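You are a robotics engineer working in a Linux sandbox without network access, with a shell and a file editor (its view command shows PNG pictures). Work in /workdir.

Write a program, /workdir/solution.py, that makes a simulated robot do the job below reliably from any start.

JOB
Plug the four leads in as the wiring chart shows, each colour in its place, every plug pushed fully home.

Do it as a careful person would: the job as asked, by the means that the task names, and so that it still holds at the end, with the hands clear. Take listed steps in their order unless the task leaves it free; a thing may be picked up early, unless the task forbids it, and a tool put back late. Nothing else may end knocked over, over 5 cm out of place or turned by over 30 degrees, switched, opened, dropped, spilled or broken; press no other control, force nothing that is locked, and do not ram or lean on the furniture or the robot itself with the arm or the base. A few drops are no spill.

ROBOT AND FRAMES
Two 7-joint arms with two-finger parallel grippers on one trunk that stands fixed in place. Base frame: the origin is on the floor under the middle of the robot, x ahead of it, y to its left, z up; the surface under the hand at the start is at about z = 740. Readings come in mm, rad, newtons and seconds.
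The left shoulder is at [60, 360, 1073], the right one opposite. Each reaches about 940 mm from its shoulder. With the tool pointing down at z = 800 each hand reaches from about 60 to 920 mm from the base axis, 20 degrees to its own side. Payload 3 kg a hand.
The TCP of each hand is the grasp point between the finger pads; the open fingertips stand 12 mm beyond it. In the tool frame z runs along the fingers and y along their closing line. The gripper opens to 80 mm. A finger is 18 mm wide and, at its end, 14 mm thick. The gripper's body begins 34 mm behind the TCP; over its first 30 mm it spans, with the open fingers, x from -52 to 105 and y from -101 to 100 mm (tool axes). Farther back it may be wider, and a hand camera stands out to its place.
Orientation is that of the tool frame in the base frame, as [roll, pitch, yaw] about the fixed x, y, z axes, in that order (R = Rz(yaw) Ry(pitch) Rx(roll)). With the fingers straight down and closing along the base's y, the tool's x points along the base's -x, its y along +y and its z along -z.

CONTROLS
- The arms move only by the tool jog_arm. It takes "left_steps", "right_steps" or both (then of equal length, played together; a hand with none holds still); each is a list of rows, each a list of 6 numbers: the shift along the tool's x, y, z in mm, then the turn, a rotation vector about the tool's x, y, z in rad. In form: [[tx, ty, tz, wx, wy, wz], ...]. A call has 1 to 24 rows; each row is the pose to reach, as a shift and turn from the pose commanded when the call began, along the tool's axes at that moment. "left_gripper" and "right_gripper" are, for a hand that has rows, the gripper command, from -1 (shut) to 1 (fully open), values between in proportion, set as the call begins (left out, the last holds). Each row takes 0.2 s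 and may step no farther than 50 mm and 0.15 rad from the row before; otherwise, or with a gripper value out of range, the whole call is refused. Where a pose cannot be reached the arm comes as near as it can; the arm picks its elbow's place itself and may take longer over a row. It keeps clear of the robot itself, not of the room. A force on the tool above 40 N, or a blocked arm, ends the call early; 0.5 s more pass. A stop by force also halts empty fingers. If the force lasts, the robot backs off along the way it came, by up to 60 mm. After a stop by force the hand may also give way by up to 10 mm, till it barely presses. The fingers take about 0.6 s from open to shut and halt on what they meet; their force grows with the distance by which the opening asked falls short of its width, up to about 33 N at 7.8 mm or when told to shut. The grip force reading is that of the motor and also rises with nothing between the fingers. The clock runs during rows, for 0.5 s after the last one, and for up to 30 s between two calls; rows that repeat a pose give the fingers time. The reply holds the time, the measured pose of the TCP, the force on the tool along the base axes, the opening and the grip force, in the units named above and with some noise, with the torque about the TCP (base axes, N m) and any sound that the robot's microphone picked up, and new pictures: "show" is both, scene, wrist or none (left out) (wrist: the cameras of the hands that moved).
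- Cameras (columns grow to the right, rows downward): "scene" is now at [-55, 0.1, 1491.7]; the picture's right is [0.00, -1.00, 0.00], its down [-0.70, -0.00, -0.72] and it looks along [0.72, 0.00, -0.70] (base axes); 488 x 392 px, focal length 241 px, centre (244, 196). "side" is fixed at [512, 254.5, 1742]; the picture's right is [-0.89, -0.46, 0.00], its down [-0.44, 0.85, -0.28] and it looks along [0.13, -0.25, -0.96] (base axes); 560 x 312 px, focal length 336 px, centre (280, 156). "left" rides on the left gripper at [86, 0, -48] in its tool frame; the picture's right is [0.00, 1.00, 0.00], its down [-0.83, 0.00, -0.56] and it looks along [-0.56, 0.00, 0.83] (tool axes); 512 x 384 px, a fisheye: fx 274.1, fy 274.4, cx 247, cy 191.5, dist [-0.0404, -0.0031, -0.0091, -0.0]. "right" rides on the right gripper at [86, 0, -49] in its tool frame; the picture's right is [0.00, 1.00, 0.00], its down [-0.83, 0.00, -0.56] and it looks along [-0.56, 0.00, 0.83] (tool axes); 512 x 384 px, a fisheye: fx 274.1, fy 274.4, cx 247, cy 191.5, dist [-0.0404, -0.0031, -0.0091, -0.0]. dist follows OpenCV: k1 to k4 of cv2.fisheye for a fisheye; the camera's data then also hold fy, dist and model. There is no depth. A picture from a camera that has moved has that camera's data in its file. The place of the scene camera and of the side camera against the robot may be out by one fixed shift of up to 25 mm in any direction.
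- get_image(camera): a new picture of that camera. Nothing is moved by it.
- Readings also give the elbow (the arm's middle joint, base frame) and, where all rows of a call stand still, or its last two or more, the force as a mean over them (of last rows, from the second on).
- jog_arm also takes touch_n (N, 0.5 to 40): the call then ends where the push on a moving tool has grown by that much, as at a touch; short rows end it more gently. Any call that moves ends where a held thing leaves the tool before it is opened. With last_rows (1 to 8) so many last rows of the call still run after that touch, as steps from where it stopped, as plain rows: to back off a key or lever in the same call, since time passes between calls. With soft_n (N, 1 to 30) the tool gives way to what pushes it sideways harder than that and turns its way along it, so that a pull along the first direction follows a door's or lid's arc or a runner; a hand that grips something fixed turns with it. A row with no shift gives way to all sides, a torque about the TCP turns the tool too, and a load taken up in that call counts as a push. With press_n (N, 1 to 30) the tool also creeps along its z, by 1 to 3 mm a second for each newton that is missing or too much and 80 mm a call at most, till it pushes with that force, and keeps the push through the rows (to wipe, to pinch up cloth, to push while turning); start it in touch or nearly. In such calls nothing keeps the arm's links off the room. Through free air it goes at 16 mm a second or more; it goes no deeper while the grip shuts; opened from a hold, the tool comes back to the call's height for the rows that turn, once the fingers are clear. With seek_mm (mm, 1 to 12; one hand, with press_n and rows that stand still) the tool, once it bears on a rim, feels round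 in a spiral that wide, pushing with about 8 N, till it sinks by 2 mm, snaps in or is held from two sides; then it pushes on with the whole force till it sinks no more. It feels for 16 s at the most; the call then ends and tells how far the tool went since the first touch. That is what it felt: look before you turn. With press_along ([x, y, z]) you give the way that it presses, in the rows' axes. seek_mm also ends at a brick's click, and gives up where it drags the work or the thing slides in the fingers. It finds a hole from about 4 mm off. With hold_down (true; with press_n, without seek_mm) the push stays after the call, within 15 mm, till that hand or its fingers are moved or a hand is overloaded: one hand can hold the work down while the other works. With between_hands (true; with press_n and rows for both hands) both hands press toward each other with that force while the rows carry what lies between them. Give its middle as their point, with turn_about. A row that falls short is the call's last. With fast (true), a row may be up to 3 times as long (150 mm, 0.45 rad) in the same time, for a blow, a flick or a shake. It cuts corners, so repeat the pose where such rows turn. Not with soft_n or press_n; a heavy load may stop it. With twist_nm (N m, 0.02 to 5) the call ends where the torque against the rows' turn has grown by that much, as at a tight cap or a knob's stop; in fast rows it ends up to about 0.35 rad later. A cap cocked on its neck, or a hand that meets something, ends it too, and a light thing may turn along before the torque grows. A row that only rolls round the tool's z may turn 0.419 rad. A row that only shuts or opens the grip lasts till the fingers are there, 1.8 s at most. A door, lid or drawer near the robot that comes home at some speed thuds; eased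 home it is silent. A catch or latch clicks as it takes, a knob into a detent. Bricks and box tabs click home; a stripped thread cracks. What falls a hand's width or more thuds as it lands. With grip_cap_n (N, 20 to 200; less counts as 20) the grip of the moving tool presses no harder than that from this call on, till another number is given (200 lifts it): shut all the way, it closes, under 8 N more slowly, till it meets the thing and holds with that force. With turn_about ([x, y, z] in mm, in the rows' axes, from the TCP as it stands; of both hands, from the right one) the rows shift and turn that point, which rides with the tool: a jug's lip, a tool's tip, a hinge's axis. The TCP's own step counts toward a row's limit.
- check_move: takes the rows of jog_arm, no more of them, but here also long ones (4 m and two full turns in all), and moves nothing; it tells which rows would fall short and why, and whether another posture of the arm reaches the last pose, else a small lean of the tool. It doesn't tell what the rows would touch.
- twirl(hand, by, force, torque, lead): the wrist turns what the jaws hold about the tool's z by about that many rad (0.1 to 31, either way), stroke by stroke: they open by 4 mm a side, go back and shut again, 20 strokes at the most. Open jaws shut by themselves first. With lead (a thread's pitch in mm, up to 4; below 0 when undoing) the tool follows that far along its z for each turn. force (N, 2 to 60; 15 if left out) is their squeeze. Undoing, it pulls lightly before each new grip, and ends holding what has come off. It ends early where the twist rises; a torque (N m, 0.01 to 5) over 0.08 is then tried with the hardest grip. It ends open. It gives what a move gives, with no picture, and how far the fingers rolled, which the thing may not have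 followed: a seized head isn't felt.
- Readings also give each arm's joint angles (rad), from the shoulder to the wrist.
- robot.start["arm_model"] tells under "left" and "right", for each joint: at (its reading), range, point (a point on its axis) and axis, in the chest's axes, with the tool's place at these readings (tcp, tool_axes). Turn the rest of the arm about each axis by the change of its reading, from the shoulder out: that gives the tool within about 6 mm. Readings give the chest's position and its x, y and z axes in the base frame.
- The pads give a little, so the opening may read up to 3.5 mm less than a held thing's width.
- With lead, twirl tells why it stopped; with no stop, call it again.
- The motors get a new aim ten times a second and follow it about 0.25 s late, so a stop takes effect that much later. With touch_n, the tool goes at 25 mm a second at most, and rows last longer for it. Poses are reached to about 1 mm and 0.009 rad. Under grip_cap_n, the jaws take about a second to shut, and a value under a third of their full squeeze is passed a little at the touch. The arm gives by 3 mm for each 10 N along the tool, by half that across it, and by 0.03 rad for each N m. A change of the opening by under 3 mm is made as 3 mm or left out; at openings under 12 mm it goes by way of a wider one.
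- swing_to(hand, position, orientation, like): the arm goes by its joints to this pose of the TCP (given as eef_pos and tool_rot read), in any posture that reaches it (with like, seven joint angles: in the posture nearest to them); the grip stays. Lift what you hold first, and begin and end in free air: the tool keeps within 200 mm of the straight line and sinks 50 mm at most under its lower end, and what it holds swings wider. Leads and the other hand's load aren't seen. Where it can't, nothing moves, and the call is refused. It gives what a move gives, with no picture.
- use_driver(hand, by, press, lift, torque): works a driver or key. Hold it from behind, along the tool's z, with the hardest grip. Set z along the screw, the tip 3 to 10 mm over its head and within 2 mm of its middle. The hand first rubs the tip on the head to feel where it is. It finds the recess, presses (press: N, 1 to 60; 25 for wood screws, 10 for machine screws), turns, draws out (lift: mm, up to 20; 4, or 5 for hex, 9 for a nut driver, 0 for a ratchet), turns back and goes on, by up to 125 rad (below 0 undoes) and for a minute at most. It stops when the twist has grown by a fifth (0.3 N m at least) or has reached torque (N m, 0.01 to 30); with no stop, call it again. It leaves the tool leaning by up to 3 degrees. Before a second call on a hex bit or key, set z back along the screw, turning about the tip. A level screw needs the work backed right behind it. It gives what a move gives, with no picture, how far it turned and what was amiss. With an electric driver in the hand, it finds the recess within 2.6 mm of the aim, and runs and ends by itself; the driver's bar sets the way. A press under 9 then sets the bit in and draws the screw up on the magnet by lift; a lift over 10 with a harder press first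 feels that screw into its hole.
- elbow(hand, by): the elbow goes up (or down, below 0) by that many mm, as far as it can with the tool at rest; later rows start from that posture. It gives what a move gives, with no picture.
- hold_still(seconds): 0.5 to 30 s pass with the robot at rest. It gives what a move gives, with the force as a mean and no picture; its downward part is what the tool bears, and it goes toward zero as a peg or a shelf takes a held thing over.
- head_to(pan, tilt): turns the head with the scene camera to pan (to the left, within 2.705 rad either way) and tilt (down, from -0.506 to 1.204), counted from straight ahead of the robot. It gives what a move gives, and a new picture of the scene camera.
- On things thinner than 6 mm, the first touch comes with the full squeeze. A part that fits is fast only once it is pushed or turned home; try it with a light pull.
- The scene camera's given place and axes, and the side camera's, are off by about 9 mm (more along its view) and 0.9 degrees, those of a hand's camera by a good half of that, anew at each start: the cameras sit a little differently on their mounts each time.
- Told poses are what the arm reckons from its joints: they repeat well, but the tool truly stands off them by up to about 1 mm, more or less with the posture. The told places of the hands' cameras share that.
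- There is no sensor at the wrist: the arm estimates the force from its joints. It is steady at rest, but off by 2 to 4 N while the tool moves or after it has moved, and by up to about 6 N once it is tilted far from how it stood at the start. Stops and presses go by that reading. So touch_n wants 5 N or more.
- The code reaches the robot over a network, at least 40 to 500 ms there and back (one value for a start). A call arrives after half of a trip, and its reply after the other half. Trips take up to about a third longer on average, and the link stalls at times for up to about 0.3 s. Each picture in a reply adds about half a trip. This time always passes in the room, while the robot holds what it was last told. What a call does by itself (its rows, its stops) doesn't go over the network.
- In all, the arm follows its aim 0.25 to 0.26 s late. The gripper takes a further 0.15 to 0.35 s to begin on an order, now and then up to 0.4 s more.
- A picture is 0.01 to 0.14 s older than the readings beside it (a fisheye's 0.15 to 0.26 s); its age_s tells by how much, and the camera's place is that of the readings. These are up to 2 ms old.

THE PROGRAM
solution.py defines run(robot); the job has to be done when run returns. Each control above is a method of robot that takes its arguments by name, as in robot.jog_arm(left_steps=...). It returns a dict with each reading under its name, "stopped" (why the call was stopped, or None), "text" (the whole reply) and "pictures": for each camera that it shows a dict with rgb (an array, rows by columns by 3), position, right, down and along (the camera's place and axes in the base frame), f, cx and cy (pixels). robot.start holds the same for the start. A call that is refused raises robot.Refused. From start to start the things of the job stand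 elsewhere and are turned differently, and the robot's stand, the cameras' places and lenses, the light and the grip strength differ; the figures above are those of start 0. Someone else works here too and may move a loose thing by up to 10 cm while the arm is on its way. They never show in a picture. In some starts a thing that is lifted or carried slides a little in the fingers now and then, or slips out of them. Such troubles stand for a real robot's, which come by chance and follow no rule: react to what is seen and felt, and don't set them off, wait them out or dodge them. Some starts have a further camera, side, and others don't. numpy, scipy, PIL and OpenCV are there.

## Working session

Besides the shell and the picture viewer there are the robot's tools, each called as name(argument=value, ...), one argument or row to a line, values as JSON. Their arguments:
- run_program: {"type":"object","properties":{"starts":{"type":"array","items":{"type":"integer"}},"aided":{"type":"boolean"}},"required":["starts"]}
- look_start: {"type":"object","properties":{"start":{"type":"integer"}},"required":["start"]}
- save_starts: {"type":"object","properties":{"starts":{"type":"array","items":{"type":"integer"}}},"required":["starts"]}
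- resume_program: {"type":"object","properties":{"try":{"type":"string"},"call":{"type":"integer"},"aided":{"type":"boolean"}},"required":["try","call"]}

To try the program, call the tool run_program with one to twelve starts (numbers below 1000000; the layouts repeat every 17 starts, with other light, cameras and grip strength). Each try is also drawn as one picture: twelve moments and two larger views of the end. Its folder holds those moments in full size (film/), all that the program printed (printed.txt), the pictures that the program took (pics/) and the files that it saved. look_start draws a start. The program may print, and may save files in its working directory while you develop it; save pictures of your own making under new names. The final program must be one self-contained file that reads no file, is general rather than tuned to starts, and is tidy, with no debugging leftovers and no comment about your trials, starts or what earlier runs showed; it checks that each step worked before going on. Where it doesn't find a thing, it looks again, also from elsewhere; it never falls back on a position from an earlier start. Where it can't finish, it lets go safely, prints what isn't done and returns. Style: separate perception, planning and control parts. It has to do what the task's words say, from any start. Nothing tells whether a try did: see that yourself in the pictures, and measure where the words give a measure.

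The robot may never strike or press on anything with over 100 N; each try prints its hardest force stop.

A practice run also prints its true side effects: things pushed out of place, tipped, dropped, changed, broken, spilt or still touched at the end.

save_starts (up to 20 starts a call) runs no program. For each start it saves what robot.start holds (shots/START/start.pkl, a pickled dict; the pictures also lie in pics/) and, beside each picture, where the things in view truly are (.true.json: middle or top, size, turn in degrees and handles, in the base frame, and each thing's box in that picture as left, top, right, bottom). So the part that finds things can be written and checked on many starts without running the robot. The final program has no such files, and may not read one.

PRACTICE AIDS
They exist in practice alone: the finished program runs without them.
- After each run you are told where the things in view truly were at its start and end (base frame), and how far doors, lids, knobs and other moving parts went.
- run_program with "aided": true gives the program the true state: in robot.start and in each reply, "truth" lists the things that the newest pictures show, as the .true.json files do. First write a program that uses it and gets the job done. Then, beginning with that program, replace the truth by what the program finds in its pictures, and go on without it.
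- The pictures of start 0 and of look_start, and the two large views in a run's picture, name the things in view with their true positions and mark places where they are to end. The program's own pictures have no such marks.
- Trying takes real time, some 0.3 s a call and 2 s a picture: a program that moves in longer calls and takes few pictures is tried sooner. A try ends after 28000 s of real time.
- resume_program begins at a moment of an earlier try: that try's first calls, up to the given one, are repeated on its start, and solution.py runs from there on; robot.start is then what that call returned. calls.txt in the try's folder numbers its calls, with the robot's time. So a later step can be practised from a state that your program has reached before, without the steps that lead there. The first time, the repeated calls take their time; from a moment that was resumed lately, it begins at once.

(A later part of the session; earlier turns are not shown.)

```bash
cd /workdir && cat parts/p4_plan.py
```

```text
# ---- Picking a plug up and bringing it to its socket, or to a better place

OPENING = 30.0                      # of the fingers, to take a plug and to let it go
CARRY_Z = TABLE_Z + 365.0           # of the TCP when a whole lead hangs from the hand
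CORD_SPAN = 235.0                   # how far apart the boots of one lead may be taken


@dataclass(frozen=True)
class Grip:
    """A way to take a lying plug: the hand leans toward the pin, or away from it. It may come
    askew, for the closing fingers turn the plug straight, and off the barrel's middle."""
    lean: float = LEAN
    skew: float = 0.0
    camera_ahead: bool = True
    offset: float = 0.0

    @property
    def opening(self):
        return OPENING + 44.0 * abs(self.skew)

    @property
    def thickness(self):
        return 2 * (BARREL_RADIUS if abs(self.offset) < BARREL_HALF else PIN_RADIUS)

    def straight(self):
        return replace(self, skew=0.0)

    def pose(self, plug):
        """The pose at which the fingers touch the table on both sides of the plug. An upright
        hand stays a little higher, so that its body clears the tops of the boxes."""
        height = 12.0 * np.cos(self.lean) + 9.0 * abs(np.sin(self.lean)) if self.lean else 16.0
        place = plug.point(self.offset + GRIP_PLACE * self.lean / LEAN)
        return Pose(at_height(place, max(TABLE_Z + height, plug.middle[2] - 7.0)),
                    tool_axes(yaw_of(plug.axis) + self.skew, self.lean, self.camera_ahead))

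    def hold(self):
        """The plug in the tool frame, once it is gripped."""
        plug = Plug(LYING_Z * UP, level(0.0))
        return plug.in_tool(self.straight().pose(plug))


# The grips that may be used, best first.
PLUGGING_GRIPS = sorted((Grip(lean, skew) for lean in (LEAN, 0.65, 0.52) for skew in (0.0, 0.25, -0.25, 0.5, -0.5)),
                        key=lambda grip: LEAN - grip.lean + 0.4 * abs(grip.skew))
MOVING_GRIPS = [Grip(lean, skew, ahead) for skew in (0.0, 0.4, -0.4) for lean, ahead in
                ((-0.3, False), (0.3, True), (-0.3, True), (0.3, False), (-LEAN, False), (LEAN, True))]
MOVING_GRIPS += [Grip(0.0, skew, ahead, offset) for offset in (0.0, 14.0, -14.0, 34.0, -28.0)
                 for skew in (0.0, 0.4, -0.4) for ahead in (False, True)]


@dataclass
class Plan:
    """What a hand does with one plug; its poses, by name, all lie on the route."""
    colour: str
    plug: Plug
    grip: Grip
    poses: dict
    socket: tuple = None            # None if the plug is only laid elsewhere
    route: Route = None

    @property
    def hand(self):
        return self.route.hand


def nearer_first(point):
    return HANDS if point[1] > 0 else HANDS[::-1]


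def standing_pose(hold, tip, yaw):
    """The pose, leaning toward yaw, at which the held plug stands upright on this point."""
    axes = tool_axes(yaw, np.arctan2(hold.axis[0], hold.axis[2]))
    return Pose(tip - axes @ hold.point(PIN_END), axes)


def picking_poses(plug, grip, lift):
    pose = grip.pose(plug)
    return {"look": pose.shifted(75.0 * UP - 25.0 * pose.axes[:, 2]), "above": pose.shifted(40.0 * UP),
            "grip": pose, "lifted": pose.shifted(lift * UP)}


def raised_pose(plug, grip, row):
    """The whole lead hangs from the hand, with its free end well before the row of sockets."""
    back = max(plug.point(-120.0)[0] - row[0] + 160.0, 0.0)
    return Pose(at_height(plug.point(-40.0) - back * level(0.0), CARRY_Z), grip.pose(plug).axes)


def halfway_pose(start, end, hand):
    """The middle of a turn; a roll of the wrist goes the way round that this arm allows."""
    halfway = start.toward(end, 0.5).shifted(20.0 * UP)
    roll = rotation_vector(start.axes.T @ end.axes)
    if np.linalg.norm(roll) > 2.2 and roll[2] * SIDE[hand] > 0:
        halfway.axes = halfway.axes @ rotation(np.pi * unit(roll))
    return halfway


def seating_poses(place, yaw, hold):
    seat = standing_pose(hold, place - PIN_DEPTH * UP, yaw)
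    return {"hover": seat.shifted((PIN_DEPTH + 8.0) * UP), "seat": seat}


def nearing_poses(place, yaw, start, hand):
    """For a lead's second plug; the camera sees the socket beyond it."""
    near = Pose(place + 60.0 * UP, tool_axes(yaw, LEAN))
    sight = near.shifted(70.0 * UP - 65.0 * level(yaw))
    return {"halfway": halfway_pose(start, sight, hand), "sight": sight,
            "nearer": near.shifted(50.0 * UP - 57.0 * level(yaw)),
            "nearest": near.shifted(30.0 * UP - 49.0 * level(yaw))}


def landing_poses(place, yaw, outward, back):
    """For a lead's first plug: the hanging one is set down on the way in, so that it trails
    behind the hand and stays away from the box."""
    near = Pose(place + 60.0 * UP, tool_axes(yaw, LEAN))
    carried = Pose(at_height(place + back * outward, CARRY_Z - 30.0), near.axes)
    return {"carried": carried, "lowered": carried.shifted(-75.0 * UP),
            "sight": near.shifted(135.0 * outward + 75.0 * UP),
            "nearer": near.shifted(123.0 * outward + 45.0 * UP),
            "nearest": near.shifted(111.0 * outward + 15.0 * UP)}


def laying_poses(laid, grip, lift):
    rest = grip.straight().pose(laid)
    return {"over": rest.shifted(lift * UP), "rest": rest}


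class Planner:
    """Chooses hand, grip and way for what is to be done with a plug."""
    GOOD_COST = 4.0

    def __init__(self, bench, models):
        self.bench, self.models = bench, models
        self.daring = 0.0           # from 0 to 1: how much of the usual gaps may be given up
        self.failures = Counter()   # by (colour, grip, hand)
        self.laid = []              # the (colour, place) of every plug that has been moved

    def hand_room(self, poses, socket=None, opening=OPENING):
        return hand_room(poses, self.bench.blocks(socket), opening) + 4.0 * self.daring

    def other_cords(self, colour):
        """Points of the other leads on the table, after a few far from it, so that there are always some."""
        return np.vstack([np.zeros((4, 3)), *[points for other, points in self.bench.cords.items() if other != colour]])

    def clutter(self, colour, but):
        """Points of the other leads, and of this lead's plugs but one, on the table."""
        points = [[plug.point(along) for along in range(-27, 50, 3)]
                  for plugs in self.bench.loose.values() for plug in plugs if plug is not but]
        return np.vstack([self.other_cords(colour), *points])

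    def finger_room(self, colour, plug, grip=Grip()):
        """The gap between the clutter and the patch of table that the fingers sweep."""
        half = (9.0, grip.opening / 2 + 14.0, 50.0)
        patch = Block(plug.point(grip.offset - 2.0), half, yaw_of(plug.axis) + grip.skew)
        return np.sort(patch.distance(self.clutter(colour, plug)))[3]

    def can_grip(self, colour, plug, grip, slack=0.0):
        """Whether the fingers and the hand have room for this grip."""
        return (self.finger_room(colour, plug, grip) + 2.0 * slack > 3.0 - 14.0 * self.daring
                and self.hand_room([grip.pose(plug)], None, grip.opening) + slack > 0)

    def box_room(self, points):
        return np.min([block.distance(points) for device in self.bench.devices.values()
                       for block in device.blocks()])

    def on_table(self, point):
        """Whether the point is in the part of the table that lies before the boxes."""
        origins = np.array([device.origin for device in self.bench.devices.values()])
        return (point[0] > self.bench.middle()[0] - 400.0
                and origins[:, 1].min() - 130.0 < point[1] < origins[:, 1].max() + 130.0)

    def within_cord(self, colour, plug):
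        """Whether the plug can be here without pulling at the lead's end that is plugged in."""
        return all(np.linalg.norm(anchor.point(BOOT_END) - plug.point(BOOT_END)) < CORD_SPAN
                   for anchor in self.bench.anchors(colour))

    def routes(self, hand, poses, anchors=(0,), socket=None):
        """This arm's ways through the poses, best first."""
        if self.hand_room(subdivided(poses, 25.0, 0.2), socket) < 0:
            return []
        routes = [route for anchor in anchors
                  for route in self.models[hand].routes(poses, self.bench.blocks(socket), anchor, 10.0 * self.daring)]
        return sorted(routes, key=lambda route: route.cost)

    def routed(self, plan, hand):
        """The plan with this arm's best route, or None. While a whole lead hangs from the hand,
        the arm is free to change its posture."""
        poses = list(plan.poses.values())
        if "carried" in plan.poses:
            split = list(plan.poses).index("carried")
            seconds = self.routes(hand, poses[split:], [len(poses) - split - 1], plan.socket)
            firsts = self.routes(hand, poses[:split], [1]) if seconds else []
            route = self.models[hand].bridged(firsts, seconds, self.bench.blocks())
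        else:
            route = next(iter(self.routes(hand, poses, [1, len(poses) - 1], plan.socket)), None)
        return replace(plan, route=route) if route else None

    def best(self, candidates):
        """Of pairs of a plan and a hand, the first that is good, or else the best."""
        plans = []
        for plan, hand in candidates:
            plan = self.routed(plan, hand)
            if plan is not None:
                plans.append(plan)
                if plan.route.cost < self.GOOD_COST or len(plans) > 4:
                    break
        return min(plans, key=lambda plan: plan.route.cost, default=None)

    def pickings(self, colour, plug, grips, hands):
        """The pairs of a grip and a hand with which the plug can be taken, best first."""
        for grip, hand in itertools.product(grips, hands):
            if (self.failures[colour, grip, hand] < 2 and self.can_grip(colour, plug, grip)
                    and self.routes(hand, list(picking_poses(plug, grip, 50.0).values()))):
                yield grip, hand

    def plugging_yaws(self, socket, liked, hold):
        """The ways that the hand may lean at this socket, best first."""
        seat, rated = self.bench.place(socket) - PIN_DEPTH * UP, []
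        for yaw in np.linspace(-0.9, 0.9, 13):
            room = self.hand_room([standing_pose(hold, seat, yaw)], socket)
            if room > 0:
                rated.append((abs(yaw - liked) - 0.05 * min(room, 8.0), yaw))
        return [yaw for _, yaw in sorted(rated)]

    def entering(self, plan, hold, posture, miss):
        """The plan's ending, from this posture on and for the plug as it sits in the fingers; or
        None. The pin is aimed so far beyond the socket."""
        model, liked, rated = self.models[plan.hand], yaw_of(plan.poses["seat"].axes[:, 2]), []
        for yaw in self.plugging_yaws(plan.socket, liked, hold)[:7]:
            poses = seating_poses(self.bench.place(plan.socket) + miss * level(yaw), yaw, hold)
            way = [model.pose_at(posture), *poses.values()]
            rated += [(route.cost + 6.0 * abs(yaw - liked), replace(plan, poses=poses, route=route))
                      for route in model.routes(way, self.bench.blocks(plan.socket), slack=20.0, like=posture)]
        return min(rated, key=lambda pair: pair[0], default=(0.0, None))[1]

    def trails(self, colour, socket):
        """Directions out from the socket along which the lead's other plug may be drawn, best first."""
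        place, cords = at_height(self.bench.place(socket), LYING_Z), self.other_cords(colour)

        def worth(outward):
            rooms = [min(flat_distance(cords, place + way * outward).min(), 40.0) for way in (100, 130, 160, 200)]
            return 0.5 * np.mean(rooms) + self.box_room(place + 110.0 * outward)

        return sorted((level(np.pi + swerve) for swerve in (0.0, 0.25, -0.25, 0.5, -0.5)), key=worth, reverse=True)

    def hands_for(self, colour, plug):
        """The hands that may stand this plug upright. The half roll of the wrist swings a hanging
        lead to the hand's inner side; unless its cord curls that way, it ends toward the boxes."""
        if self.bench.anchors(colour) or self.daring > 0.5:
            return nearer_first(plug.middle)
        curl = ((self.bench.cords[colour] - plug.middle) @ Grip().pose(plug).axes[:, 1]).sum()
        return ("right",) if curl > 0 else ("left",)

    def plugging(self, colour, plug, socket, hands):
        """A plan that puts this plug into this socket, or None."""
        place, first = self.bench.place(socket), not self.bench.anchors(colour)

        def candidates(grip, hand):
            start = picking_poses(plug, grip, 100.0)
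            liked = -SIDE[hand] * (0.6 if first else 0.15)
            for yaw in self.plugging_yaws(socket, liked, grip.hold())[:7:1 if first else 2]:
                ending = seating_poses(place, yaw, grip.hold())
                if not self.routes(hand, list(ending.values()), socket=socket):
                    continue
                if first:
                    raised = raised_pose(plug, grip, self.bench.middle())
                    ways = [{"raised": raised} | landing_poses(place, yaw, outward, back)
                            for outward in self.trails(colour, socket)[:2] for back in (270.0, 220.0)]
                else:
                    ways = [nearing_poses(place, yaw, start["lifted"], hand)]
                for way in ways:
                    yield Plan(colour, plug, grip, start | way | ending, socket), hand

        pickings = itertools.islice(self.pickings(colour, plug, PLUGGING_GRIPS, hands), 8)
        return self.best(pair for picking in pickings for pair in candidates(*picking))

    def resting_places(self, colour, plug):
        """Plugs laid on free table, from where they are likely to be plugged in well."""
        bench, anchors = self.bench, self.bench.anchors(colour)
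        clutter = self.clutter(colour, plug)
        middle = np.mean([bench.place(end) for end in bench.open_ends(colour)], 0)
        rated = []
        for back, left in itertools.product(range(120, 301, 20), range(-210, 211, 30)):
            spot = at_height(middle + [-back, left, 0.0], LYING_Z)
            outward = yaw_of(spot - anchors[0].middle) if anchors else 0.0
            for swerve in (-0.8, -0.4, 0.0, 0.4, 0.8):
                laid = Plug(spot, level(outward + swerve))
                box_room = self.box_room(spot)
                if not (self.on_table(laid.point(-150.0)) and self.within_cord(colour, laid)
                        and box_room > (140.0 if anchors else 90.0)):
                    continue
                span = min(model.span(Grip().pose(laid)) for model in self.models.values())
                room = min(flat_distance(clutter, laid.point(along)).min() for along in (-60.0, -15.0, 15.0, 40.0))
                worth = (min(room, 50.0) - 0.1 * abs(spot[1] - 0.7 * middle[1]) - 20.0 * abs(swerve)
                         + (0.5 if anchors else -0.05) * box_room - 500.0 * max(span - 0.9, 0.0)
                         - 25.0 * sum(own == colour and flat_distance(place, spot) < 60.0 for own, place in self.laid))
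                if room > 12.0:
                    rated.append((worth, laid))
        return [laid for _, laid in sorted(rated, key=lambda pair: -pair[0])]

    def moving(self, colour, plug):
        """A plan that lays this plug where a plan for plugging it in exists, or None."""
        ends, anchored = self.bench.open_ends(colour), bool(self.bench.anchors(colour))
        grips = list(itertools.islice(self.pickings(colour, plug, MOVING_GRIPS, nearer_first(plug.middle)), 5))
        for laid in self.resting_places(colour, plug)[:45:3] if grips else []:

            def candidates():
                for grip, hand in grips:
                    poses = picking_poses(plug, grip, 30.0)
                    if not anchored:
                        over = Pose(at_height(laid.point(-120.0), CARRY_Z), grip.straight().pose(laid).axes)
                        poses |= {"raised": raised_pose(plug, grip, self.bench.middle()),
                                  "carried": over, "lowered": over.shifted(-60.0 * UP)}
                    yield Plan(colour, plug, grip, poses | laying_poses(laid, grip, 30.0)), hand

            plan = self.best(candidates())
            if plan is not None and any(self.plugging(colour, laid, end, self.hands_for(colour, plug)) for end in ends):
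                return plan
        return None

    def reseating(self, socket):
        """A plan that grips the plug which stands in this socket, to push it home; or None."""
        place, hold = self.bench.place(socket), Grip().hold()
        plug = Plug(self.bench.seated(socket).point(-self.bench.proud[socket]), -UP)

        def candidates():
            for yaw, hand in itertools.product(self.plugging_yaws(socket, 0.0, hold), HANDS):
                grip = standing_pose(hold, plug.point(PIN_END), yaw)
                poses = {"look": grip.shifted(-70.0 * grip.axes[:, 2]), "grip": grip,
                         "seat": seating_poses(place, yaw, hold)["seat"]}
                yield Plan(self.bench.colour_of(socket), plug, Grip(), poses, socket), hand

        self.daring = 0.5
        return self.best(candidates())

    def order(self):
        """The unfinished leads: first those begun, then those with a clear table before their sockets."""
        def urgency(colour):
            front = np.mean([self.bench.place(end) for end in self.bench.wiring[colour]], 0) - 140.0 * level(0.0)
            return len(self.bench.open_ends(colour)), (flat_distance(self.other_cords(colour), front) < 130.0).sum()
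        return sorted(self.bench.unfinished(), key=urgency)

    def next_step(self, colour, daring):
        """The best thing to do next with a plug of this lead that has room for the fingers."""
        self.daring = daring
        plugs = sorted(self.bench.loose.get(colour, []), key=lambda plug: -self.finger_room(colour, plug))
        plans = []
        for socket, plug in itertools.product(self.bench.open_ends(colour), plugs):
            plans.append(self.plugging(colour, plug, socket, self.hands_for(colour, plug)))
            if plans[-1] is not None and plans[-1].route.cost < self.GOOD_COST:
                break
        plans = [plan for plan in plans if plan is not None and plan.route.cost < 3 * self.GOOD_COST]
        best = min(plans, key=lambda plan: plan.route.cost, default=None)
        may_trail = self.bench.anchors(colour) and all(own != colour for own, _ in self.laid)
        if best is None or may_trail and best.route.cost > self.GOOD_COST:
            return next(filter(None, (self.moving(colour, plug) for plug in plugs)), best)
        return best
```

```bash
cd /workdir && cat runs/028_start39920/printed.txt; ls runs/028_start39920/pics | grep png | tr '\n' ' '; tail -1 runs/028_start39920/calls.txt; cat runs/029_start39920/diag.txt | cut -c1-170
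```

```text
Setback: the hand has no room at STROBE 1 IN
Setback: the hand has no room at STROBE 1 IN
Setback: the hand has no room at STROBE 1 IN
Setback: the hand has no room at STROBE 1 IN
Setback: the hand has no room at STROBE 1 IN
All leads are plugged in as the chart shows.
000_left.png 000_right.png 000_scene.png 000_side.png 005_right.png 007_right.png 011_right.png 015_right.png 018_right.png 024_left.png 027_left.png 032_left.png 036_left.png 039_left.png 041_left.png 044_left.png 051_right.png 053_right.png 062_right.png 077_right.png 079_right.png 081_right.png 090_right.png 096_right.png 100_right.png 102_right.png 117_right.png 120_right.png 122_right.png 130_right.png 140_left.png 142_left.png 175_right.png 177_right.png 185_right.png 196_right.png 198_right.png 200_right.png 209_right.png 218_left.png 223_left.png 225_left.png 239_left.png 241_left.png 243_left.png 251_left.png 253_left.png 255_left.png 264_left.png 274_right.png 276_right.png 301_right.png 304_right.png 306_right.png 313_right.png 326_right.png 328_right.png 330_right.png 338_right.png 342_right.png 350_left.png 352_left.png 365_left.png 367_left.png 369_left.png 383_left.png 385_left.png 387_left.png 400_left.png 402_left.png 404_left.png 419_left.png 422_left.png 424_left.png 438_left.png 440_left.png 442_left.png 456_left.png 459_left.png 462_left.png 475_left.png 477_left.png 479_left.png 494_left.png 496_left.png 498_left.png 510_left.png 512_left.png 514_left.png 528_left.png 535_right.png 537_right.png 552_right.png 554_right.png 556_right.png 563_right.png 569_right.png 571_right.png 578_right.png 592_right.png 594_right.png 596_right.png 603_right.png 608_right.png 615_left.png 617_left.png 633_left.png 640_right.png 642_right.png 655_right.png 657_right.png 659_right.png 666_right.png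 675_left.png 678_left.png 681_left.png 684_left.png 633 969.9 s swing_to
[c34 d11] wiring ok True True
[c34 d11] GREEN lean 0.79 skew 0.00 ('STROBE 2', 'LINK') right cost 3.0 yaw 0.75 daring 0.0 t 59.8
   aim [c44 d13] err along 0.8 across 1.0 up 0.0 yaw 0 tilt 90
   sight [c64 d17] theta 45.5 true tilt 0 centre err [ 0.6  0.3 -0.2] socket err [0.7 0.8] w 13.2
   push [c68 d17] from 10.7 to 29.6 calls 2 True [-4.1 -0.1 20.1]
   end [c71 d18] [706.0, -213.0, 792.0] 0
[c76 d19] GREEN lean 0.52 skew -0.25 ('STROBE 3', 'IN') right cost 1.3 yaw 0.45 daring 0.0 t 125.1
   aim [c84 d21] err along 1.8 across 0.2 up 0.0 yaw 0 tilt 90 rel [-111.   -1.] dir -129
   sight [c98 d24] theta 61.6 true tilt 15 centre err [-0.1 -0.5  0.7] socket err [-0.6  0.3] w 13.2
   push [c102 d24] from 10.4 to 30.2 calls 2 True [-6.4  1.1 19.1]
   end [c105 d25] [735.0, -308.0, 792.0] 0
[c105 d25] BLUE lean -0.30 skew 0.00 ('move', False, array([561., -46.])) left cost 0.7 yaw -3.14 daring 0.0 t 167.4
   aim [c118 d27] err along 1.6 across 1.7 up 0.0 yaw 5 tilt 90
[c136 d27] YELLOW lean 0.79 skew 0.00 ('CONTROL', 'PEDAL') right cost 3.9 yaw 0.60 daring 0.0 t 215.6
   aim [c149 d29] err along 1.2 across 0.1 up 0.0 yaw -0 tilt 90
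   sight [c167 d33] theta 44.1 true tilt 1 centre err [ 0.9 -0.5  0.3] socket err [1.2 0.2] w 13.2
   enter calls 3 True depth 9.7
   push [c172 d33] from 9.7 to 29.9 calls 2 True [-1.7  1.9  2.1]
   end [c175 d34] [719.0, 259.0, 792.0] 0
[c183 d35] YELLOW lean 0.65 skew 0.25 ('PEDAL', 'OUT') left cost 1.1 yaw -0.30 daring 0.0 t 296.9
   aim [c192 d37] err along 0.6 across 1.0 up 1.0 yaw -8 tilt 81 rel [-152.   50.] dir -151
   sight [c206 d40] theta 51.5 true tilt 2 centre err [ 1.2 -0.7 -0.8] socket err [0.3 0.6] w 13.5
   push [c210 d40] from 9.7 to 29.9 calls 2 True [-0.1 -1.4 20.9]
   end [c213 d41] [690.0, 359.0, 792.0] 0
[c213 d41] RED lean -0.30 skew 0.00 ('move', False, array([578.,  91.])) right cost 0.9 yaw -3.14 daring 0.0 t 339.0
   aim [c226 d43] err along 1.3 across -0.3 up 0.0 yaw 1 tilt 90
[c246 d44] RED lean 0.79 skew 0.00 ('CONTROL', 'OUT') left cost 2.0 yaw -0.15 daring 0.0 t 418.1
   aim [c257 d46] err along 1.4 across 0.3 up 0.0 yaw -0 tilt 90
   sight [c276 d50] theta 45.3 true tilt 0 centre err [-0.9  0.2 -0.2] socket err [-1.2  0.1] w 13.5
   push [c280 d50] from 10.9 to 30.7 calls 2 True [-1.5  0.2 19.7]
   end [c283 d51] [725.0, 179.0, 792.0] 0
[c288 d52] RED lean -0.30 skew 0.00 ('move', False, array([-239.,  -58.])) left cost 0.2 yaw 0.24 daring 0.0 t 481.5
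   aim [c298 d54] err along -1.4 across -0.6 up 0.0 yaw 1 tilt 90 rel [-79. -32.] dir 154
[c311 d55] RED lean 0.79 skew 0.00 ('STROBE 1', 'IN') left cost 1.3 yaw -0.15 daring 0.0 t 517.4
   aim [c319 d57] err along 0.4 across 0.6 up 0.0 yaw -1 tilt 90 rel [-169.  -56.] dir 165
   sight [c333 d60] theta 45.4 true tilt 0 centre err [-0.6  0.1  0.7] socket err [-1.2  1.3] w 13.2
   push [c337 d60] from 11.1 to 30.5 calls 2 True [-0.6  0.2 21.5]
   end [c340 d61] [707.0, 60.0, 792.0] 0
[c340 d61] BLUE lean 0.79 skew 0.00 ('STROBE 1', 'LINK') right cost 1.7 yaw 0.60 daring 0.0 t 556.5
   aim [c353 d63] err along 1.2 across 0.8 up 0.0 yaw -1 tilt 89
   sight [c374 d67] theta 43.9 true tilt 1 centre err [ 1.2 -0.3 -0.3] socket err [0.1 0.8] w 13.2
   push [c378 d67] from 10.6 to 29.4 calls 2 True [-3.7 -1.8 20.8]
   end [c381 d68] [699.0, -19.0, 792.0] 0
[c386 d69] BLUE lean -0.30 skew 0.00 ('move', False, array([-240.,  -55.])) left cost 0.1 yaw 0.23 daring 0.0 t 623.9
[c395 d71] Setback: the BLUE plug is not where it was
[c398 d72] BLUE lean -0.30 skew 0.00 ('move', False, array([-240.,  -55.])) left cost 0.1 yaw 0.23 daring 0.0 t 643.9
   aim [c407 d74] err along -0.2 across 0.1 up 0.0 yaw 3 tilt 90 rel [-105.   35.] dir -140
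[c420 d75] BLUE lean 0.79 skew 0.00 ('STROBE 2', 'IN') right cost 0.7 yaw 0.15 daring 0.0 t 675.3
   aim [c431 d77] err along 1.6 across 0.2 up 0.0 yaw -1 tilt 90 rel [-173.  -30.] dir -132
   sight [c445 d80] theta 44.8 true tilt 0 centre err [ 1.  -0.4  0.3] socket err [0.3 0.7] w 13.2
   push [c449 d80] from 10.2 to 29.8 calls 2 True [-2.6 -1.8 19.9]
   end [c452 d81] [700.0, -134.0, 792.0] 0
All leads are plugged in as the chart shows.
heights [1.1, -0.4, 1.5, 1.0, -1.1, 0.3, 0.6, 1.6, -0.7, -0.0, 1.0, 0.2, 0.6, -0.4, -0.7, -0.0]
DONE 8 t 761.7 calls 473 pics 86
```

```bash
cd /workdir && python3 -c "
from PIL import Image
import glob
fs=['352_left','365_left','369_left','383_left','400_left','404_left','438_left','475_left','514_left']
ims=[Image.open(f'runs/028_start39920/pics/{f}.png') for f in fs]
W=Image.new('RGB',(512*3,384*3))
for i,m in enumerate(ims): W.paste(m,(512*(i%3),384*(i//3)))
W.save('v/a.png')"; for f in 365 367 369 400 404 438 442 475 479 510 514 528; do cut -c1-150 runs/028_start39920/pics/${f}_left.json; echo; done; cat parts/p3_arm.py | sed -n 1,260p
```

```text
{"position": [550.1, 83.5, 889.1], "right": [0.1479, 0.989, 0.0011], "down": [0.1854, -0.0288, 0.9822], "along": [0.9714, -0.145, -0.1877], "f": 274.1

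{"position": [558.0, 82.2, 868.9], "right": [0.1479, 0.989, 0.001], "down": [0.1847, -0.0287, 0.9824], "along": [0.9716, -0.1451, -0.187], "f": 274.1,

{"position": [565.5, 80.5, 848.6], "right": [0.1479, 0.989, 0.0012], "down": [0.1845, -0.0288, 0.9824], "along": [0.9716, -0.1451, -0.1868], "f": 274.

{"position": [547.7, 83.5, 888.8], "right": [0.1505, 0.9886, -0.0011], "down": [0.1833, -0.0269, 0.9827], "along": [0.9715, -0.1481, -0.1853], "f": 27

{"position": [563.6, 81.0, 849.3], "right": [0.151, 0.9885, -0.0012], "down": [0.1826, -0.0267, 0.9828], "along": [0.9716, -0.1486, -0.1845], "f": 274

{"position": [547.0, 83.8, 888.9], "right": [0.1486, 0.9889, 0.0016], "down": [0.1857, -0.0294, 0.9822], "along": [0.9713, -0.1457, -0.188], "f": 274.

{"position": [562.9, 81.1, 849.2], "right": [0.1489, 0.9889, 0.0017], "down": [0.185, -0.0295, 0.9823], "along": [0.9714, -0.1459, -0.1873], "f": 274.

{"position": [546.9, 83.3, 888.7], "right": [0.1478, 0.989, 0.0028], "down": [0.1856, -0.0305, 0.9822], "along": [0.9714, -0.1447, -0.188], "f": 274.1

{"position": [562.3, 81.1, 849.0], "right": [0.1476, 0.989, 0.0028], "down": [0.1845, -0.0303, 0.9824], "along": [0.9717, -0.1445, -0.1869], "f": 274.

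{"position": [546.5, 84.1, 889.6], "right": [0.1523, 0.9883, -0.0006], "down": [0.1854, -0.028, 0.9822], "along": [0.9708, -0.1497, -0.1875], "f": 274

{"position": [562.8, 81.5, 849.3], "right": [0.1527, 0.9882, -0.0006], "down": [0.1852, -0.0281, 0.9823], "along": [0.9708, -0.1501, -0.1874], "f": 27

{"position": [515.0, 177.7, 1023.8], "right": [0.0021, 1.0, 0.004], "down": [0.9371, -0.0034, 0.3491], "along": [0.3491, 0.003, -0.9371], "f": 274.1, 



# ======================================================================================
# Planning
# ======================================================================================

TRUNK = Block(np.array([-40.0, 0.0, 1100.0]), (150.0, 170.0, 500.0))
TABLE = Block(np.array([700.0, 0.0, TABLE_Z - 100.0]), (600.0, 1200.0, 100.0))


def parked_pose(hand):
    return Pose(np.array([340.0, SIDE[hand] * 640.0, TABLE_Z + 390.0]), tool_axes(-1.3 * SIDE[hand], 0.0))


def hand_outline(opening):
    """Points on the outside of a hand, in the tool frame, and the gap that each must keep."""
    body = [(side * x, y, z) for x, z in ((0, -35), (20, -35), (27, -60), (32, -100))
            for side in (-1, 1) for y in np.linspace(-100, 100, 17)]
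    fittings = [(x, y, z) for x, z in ((-52, -42), (-52, -82), (68, -57), (87, -45), (105, -70))
                for y in (-16, 0, 16)]
    fingers = [(x, side * (opening / 2 + y), z) for x in (-9, 9) for side in (-1, 1)
               for y, z in ((0, 12), (14, 12), (15, -6), (26, -26))]
    gaps = [5.0] * (len(body) + len(fittings)) + [1.0] * len(fingers)
    return np.array(body + fittings + fingers, float), np.array(gaps)


def hand_gaps(poses, blocks, opening):
    """The spare gap between the hand and each block, in a row for each pose."""
    outline, gaps = hand_outline(opening)
    points = np.array([pose.to_base(outline) for pose in poses])
    return np.column_stack([(block.distance(points) - gaps).min(1) for block in blocks])


def hand_room(poses, blocks, opening):
    return hand_gaps(poses, blocks, opening).min()


def subdivided(poses, shift=45.0, turn=0.3):
    fine = [poses[0]]
    for start, end in zip(poses, poses[1:]):
        count = start.steps_to(end, shift, turn)
        fine += [start.toward(end, i / count) for i in range(1, count)] + [end]
    return fine


def sweep(start, end, step, least):
    """At least so many postures from start to end, no farther apart than step in any joint."""
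    return np.linspace(start, end, least + int(np.abs(end - start).max() / step))


@dataclass
class Route:
    """Poses of one hand, close together, with the joint angles for each."""
    hand: str
    poses: list
    postures: np.ndarray
    cost: float

    def index(self, pose):
        return next(i for i, own in enumerate(self.poses) if own is pose)

    def reversed(self):
        return Route(self.hand, self.poses[::-1], self.postures[::-1], self.cost)

    def nearest(self, pose, last):
        """The index, up to last, of the route's pose that is most like this one."""
        return int(np.argmin([own.steps_to(pose, 1.0, 0.01) for own in self.poses[:last + 1]]))


class ArmModel:
    """The kinematics of one arm, for many postures at once."""
    SEEDS = 48
    LINK_GAP = 15.0

    def __init__(self, start, hand):
        model = start["arm_model"][hand]
        chest, origin = np.array(start["chest axes"]).T, np.array(start["chest position"])
        self.hand = hand
        self.rest = np.array(model["at"])
        self.low, self.high = np.array(model["range"]).T
        self.points = np.array(model["point"]) @ chest.T + origin
        self.axes = unit(np.array(model["axis"]) @ chest.T)
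        self.crosses = np.array([np.cross(np.eye(3), axis) for axis in self.axes])
        self.tool = Pose(chest @ model["tcp"] + origin,
                         Rotation.from_matrix(chest @ np.array(model["tool_axes"]).T).as_matrix())
        self.easy_low = np.maximum(self.low + 0.35, [-2.0, 0.2, -2.0, 0.85, -9, -9, -9])
        self.high[3] = min(self.high[3], 2.85)         # folded further, the arm meets itself
        self.easy_high = np.minimum(self.high - 0.35, [2.0, 9, 2.0, 9, 9, 2.3, 9])
        self.seeds = np.random.default_rng(0).uniform(
            [-1.0, 0.3, -1.0, 1.2, -2.5, 0.0, -3.2], [1.0, 1.2, 1.0, 2.4, 2.5, 1.5, 1.7],
            (self.SEEDS, 7))
        self.balls = self._link_balls()
        self.other_arm = Block(np.array([220.0, -SIDE[hand] * 660.0, TABLE_Z + 550.0]), (240.0, 130.0, 170.0))

    def _link_balls(self):
        """The links as (the joint that carries it, middle, radius)."""
        elbow, wrist = self.points[3], self.points[4]
        forearm = self.axes[4] * np.sign(self.axes[4] @ (wrist - elbow))
        bulge = self.axes[5] * (-80.0 if self.hand == "left" else 80.0)
        return [(2, elbow, 105.0), (3, wrist - 300 * forearm, 70.0), (4, wrist - 210 * forearm, 70.0),
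                (4, wrist - 100 * forearm + bulge, 48.0), (4, wrist + bulge, 55.0), (5, wrist, 62.0),
                *[(5, self.tool.to_base([0, 0, -back]), 58.0) for back in (150, 207, 250)]]

    def _links(self, postures):
        """How each link has turned and shifted from its place at the rest posture."""
        turn, shift = np.eye(3), np.zeros(3)
        links = []
        for point, cross, angle in zip(self.points, self.crosses, (postures - self.rest).T):
            angle = angle[:, None, None]
            own = np.eye(3) + np.sin(angle) * cross + (1 - np.cos(angle)) * (cross @ cross)
            shift = shift + (turn @ (point - own @ point)[..., None])[..., 0]
            turn = turn @ own
            links.append((turn, shift))
        return links

    def tool_at(self, postures):
        turn, shift = self._links(postures)[-1]
        return turn @ self.tool.position + shift, turn @ self.tool.axes

    def pose_at(self, posture):
        places, axes = self.tool_at(posture[None])
        return Pose(places[0], axes[0])

    def span(self, pose):
        """How far the arm is stretched with the tool at this pose; 1 is its whole length."""
        shoulder, elbow, wrist = self.points[1], self.points[3], self.points[5]
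        length = np.linalg.norm(elbow - shoulder) + np.linalg.norm(wrist - elbow)
        return np.linalg.norm(pose.to_base([0.0, 0.0, self.tool.to_tool(wrist)[2]]) - shoulder) / length

    def _excess(self, postures):
        return postures - np.clip(postures, self.easy_low, self.easy_high)

    def solve(self, postures, pose, rounds):
        """Moves the postures to the pose, away from the joints' ends; also tells the misses."""
        for remaining in range(rounds, -1, -1):
            links = self._links(postures)
            tcp = links[-1][0] @ self.tool.position + links[-1][1]
            off = pose.axes @ (links[-1][0] @ self.tool.axes).transpose(0, 2, 1)
            error = np.hstack([(pose.position - tcp) / 300.0, rotation_vector(off)])
            if remaining == 0:
                return postures, np.linalg.norm(error, axis=1)
            axes = np.stack([turn @ axis for (turn, _), axis in zip(links, self.axes)], 1)
            points = np.stack([turn @ p + shift for (turn, shift), p in zip(links, self.points)], 1)
            columns = np.concatenate([np.cross(axes, tcp[:, None] - points) / 300.0, axes], 2)
            jacobian = columns.transpose(0, 2, 1)
            ease = -0.15 * self._excess(postures) * (remaining > 2)
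            wanted = error[..., None] - jacobian @ ease[..., None]
            step = ease + (columns @ np.linalg.solve(jacobian @ columns + 1e-3 * np.eye(6), wanted))[..., 0]
            step *= 0.4 / np.maximum(np.abs(step).max(1, keepdims=True), 0.4)
            postures = np.clip(postures + step, self.low + 0.08, self.high - 0.08)

    def link_gaps(self, postures, blocks):
        """The spare gaps between the links and the trunk, the parked arm, the table and each
        block, in a row for each posture."""
        links = self._links(postures)
        middles = np.stack([links[j][0] @ middle + links[j][1] for j, middle, _ in self.balls], 1)
        radii = [radius for _, _, radius in self.balls]
        gaps = [(block.distance(middles) - radii).min(1) for block in (TRUNK, self.other_arm, TABLE, *blocks)]
        return np.column_stack([*gaps, self.other_arm.distance(self.tool_at(postures)[0]) - 120.0]) - self.LINK_GAP

    def hand_gaps(self, postures, blocks, opening):
        return hand_gaps([Pose(*pair) for pair in zip(*self.tool_at(postures))], [TRUNK, TABLE, *blocks], opening)

    def routes(self, poses, blocks, anchor=0, slack=0.0, like=None):
        """The ways to lead the tool through the poses without a change of posture, best first.
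        They are grown both ways from the pose with the index anchor, in any posture or in one
        like the given. The links may come nearer to things than usual by slack."""
        before, after = subdivided(poses[:anchor + 1])[::-1], subdivided(poses[anchor:])
        postures, miss = self.solve(self.seeds if like is None else like[None], poses[anchor], 30)
        postures = postures[miss < 0.004]
        if not len(postures):
            return []
        sound = np.ones(len(postures), bool)
        halves = []
        for half in (before, after):
            chain = [postures]
            for pose in half[1:]:
                reached, miss = self.solve(chain[-1], pose, 5)
                sound &= (miss < 0.008) & (np.abs(reached - chain[-1]).max(1) < 0.7)
                chain.append(reached)
                if not sound.any():
                    return []
            halves.append(chain)
        chains = np.stack(halves[0][:0:-1] + halves[1], 1)[sound]
        room = self.link_gaps(chains.reshape(-1, 7), blocks).reshape(len(chains), -1).min(1)
        strain = (self._excess(chains) ** 2).sum(2)
        spare = np.minimum(chains[:, -1] - self.low, self.high - chains[:, -1]).min(1)
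        cost = (10 * strain.max(1) + 10 * strain.mean(1)
                + np.maximum(1 - room / 40.0, 0) + np.maximum(7 - spare / 0.035, 0)
                + 0.1 * np.linalg.norm(np.diff(chains, axis=1), axis=2).sum(1))
        return [Route(self.hand, before[:0:-1] + after, chains[i], cost[i])
                for i in np.argsort(cost) if room[i] > -slack]

    def bridged(self, firsts, seconds, blocks):
        """The best route that goes on from one of the first to one of the second by a move of the
        joints, in which the hand stays high and points down; or None."""
        def cost(pair):
            return pair[0].cost + pair[1].cost + 0.2 * np.linalg.norm(pair[1].postures[0] - pair[0].postures[-1])

        for first, second in sorted(itertools.product(firsts, seconds), key=cost)[:300:3]:
            postures = sweep(first.postures[-1], second.postures[0], 0.2, 3)
            places, axes = self.tool_at(postures)
            low, high = places[[0, -1]].min(0) - (70.0, 70.0, 25.0), places[[0, -1]].max(0) + (50.0, 70.0, 150.0)
            if (((low < places) & (places < high)).all() and axes[:, 2, 2].max() < -0.3
                    and self.link_gaps(postures, blocks).min() > 10.0
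                    and self.hand_gaps(postures, blocks, 80.0).min() > 10.0):
                poses = first.poses + [Pose(*pair) for pair in zip(places, axes)][1:-1] + second.poses
                postures = np.vstack([first.postures, postures[1:-1], second.postures])
                return Route(self.hand, poses, postures, cost((first, second)))
        return None

    def stride(self, route, first, last):
        """How far along the route one move by the joints may go without straying from it."""
        places = np.array([pose.position for pose in subdivided(route.poses[first:last + 1], 6.0)])
        for end in range(first + 2, last + 1):
            swept, _ = self.tool_at(np.linspace(route.postures[first], route.postures[end], 7))
            stray = np.linalg.norm(swept[:, None] - places, axis=2).min(1).max()
            if stray > 10.0 or np.abs(route.postures[end] - route.postures[first]).max() > 1.3:
                return end - 1
        return last

    def _stopovers(self, start, goal):
        """Postures with the hand drawn back, to its own side and up, near the ends and the middle of a way."""
        noise = np.random.default_rng(0).normal(0.0, 0.35, (4, 7)) * [[0], [1], [1], [1]]
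        shifts = np.array([(-40, 50, 40), (-60, 0, 60), (0, 0, 160), (-100, 0, 160), (-40, 150, 140), (-80, 0, 280)])
        stops = [self.rest[None]]
        for posture, shift in itertools.product((start, goal, (start + goal) / 2, (start + self.rest) / 2), shifts):
            pose = self.pose_at(posture).shifted(shift * (1, SIDE[self.hand], 1))
            stops.append(self.solve(posture + noise, pose, 12)[0])
        return np.vstack(stops)

    def _free_ways(self, nodes, ways, blocks, opening, gaps, trunk_slack):
        """Those of the ways from the first node to the second on which the hand keeps these gaps to
        the trunk, the table and each block, or draws away from it if the way begins or ends nearer."""
        end_places, end_gaps = self.tool_at(nodes[:2])[0], self.hand_gaps(nodes[:2], blocks, opening) - 2.0
        least_link_gaps = np.minimum(self.link_gaps(nodes[:2], blocks).min(0) - 5.0, 0.0)
        least_link_gaps[0] -= trunk_slack

        @cache
        def is_free(first, second):
            postures = sweep(nodes[first], nodes[second], 0.05, 3)
            away = np.linalg.norm(self.tool_at(postures)[0][:, None] - end_places, axis=2, keepdims=True)
            least_gaps = np.minimum((end_gaps + gaps * away / 300.0).min(1), gaps)
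            return ((self.link_gaps(postures, blocks) > least_link_gaps).all()
                    and (self.hand_gaps(postures, blocks, opening) > least_gaps).all())

        return (way for way in ways if is_free(*way[:2]) and is_free(*way[-2:]) and all(map(is_free, way, way[1:])))

    def transits(self, start, goal, blocks, cords, opening):
        """Lists of postures that lead from start to goal by moves of the joints, clear of the blocks
        and the cords; the roomiest and shortest first."""
        nodes = np.vstack([start, goal, self._stopovers(start, goal)])
        lengths = np.linalg.norm(nodes[:, None] - nodes, axis=2) + 0.5
        ways = [(0, *stops, 1) for count in range(3) for stops in itertools.permutations(range(2, len(nodes)), count)]
        ways.sort(key=lambda way: lengths[way[:-1], way[1:]].sum())
        for gap, cord_gap, trunk_slack in ((60.0, 50.0, 0.0), (40.0, 30.0, 50.0), (15.0, 0.0, 50.0)):
            gaps = np.repeat([gap, 60.0, gap, cord_gap], [1, 1, len(blocks), len(cords)])
            for way in self._free_ways(nodes, ways, blocks + cords, opening, gaps, trunk_slack):
                yield [posture for a, b in zip(way, way[1:]) for posture in sweep(nodes[a], nodes[b], 1.3, 2)[1:]]
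```

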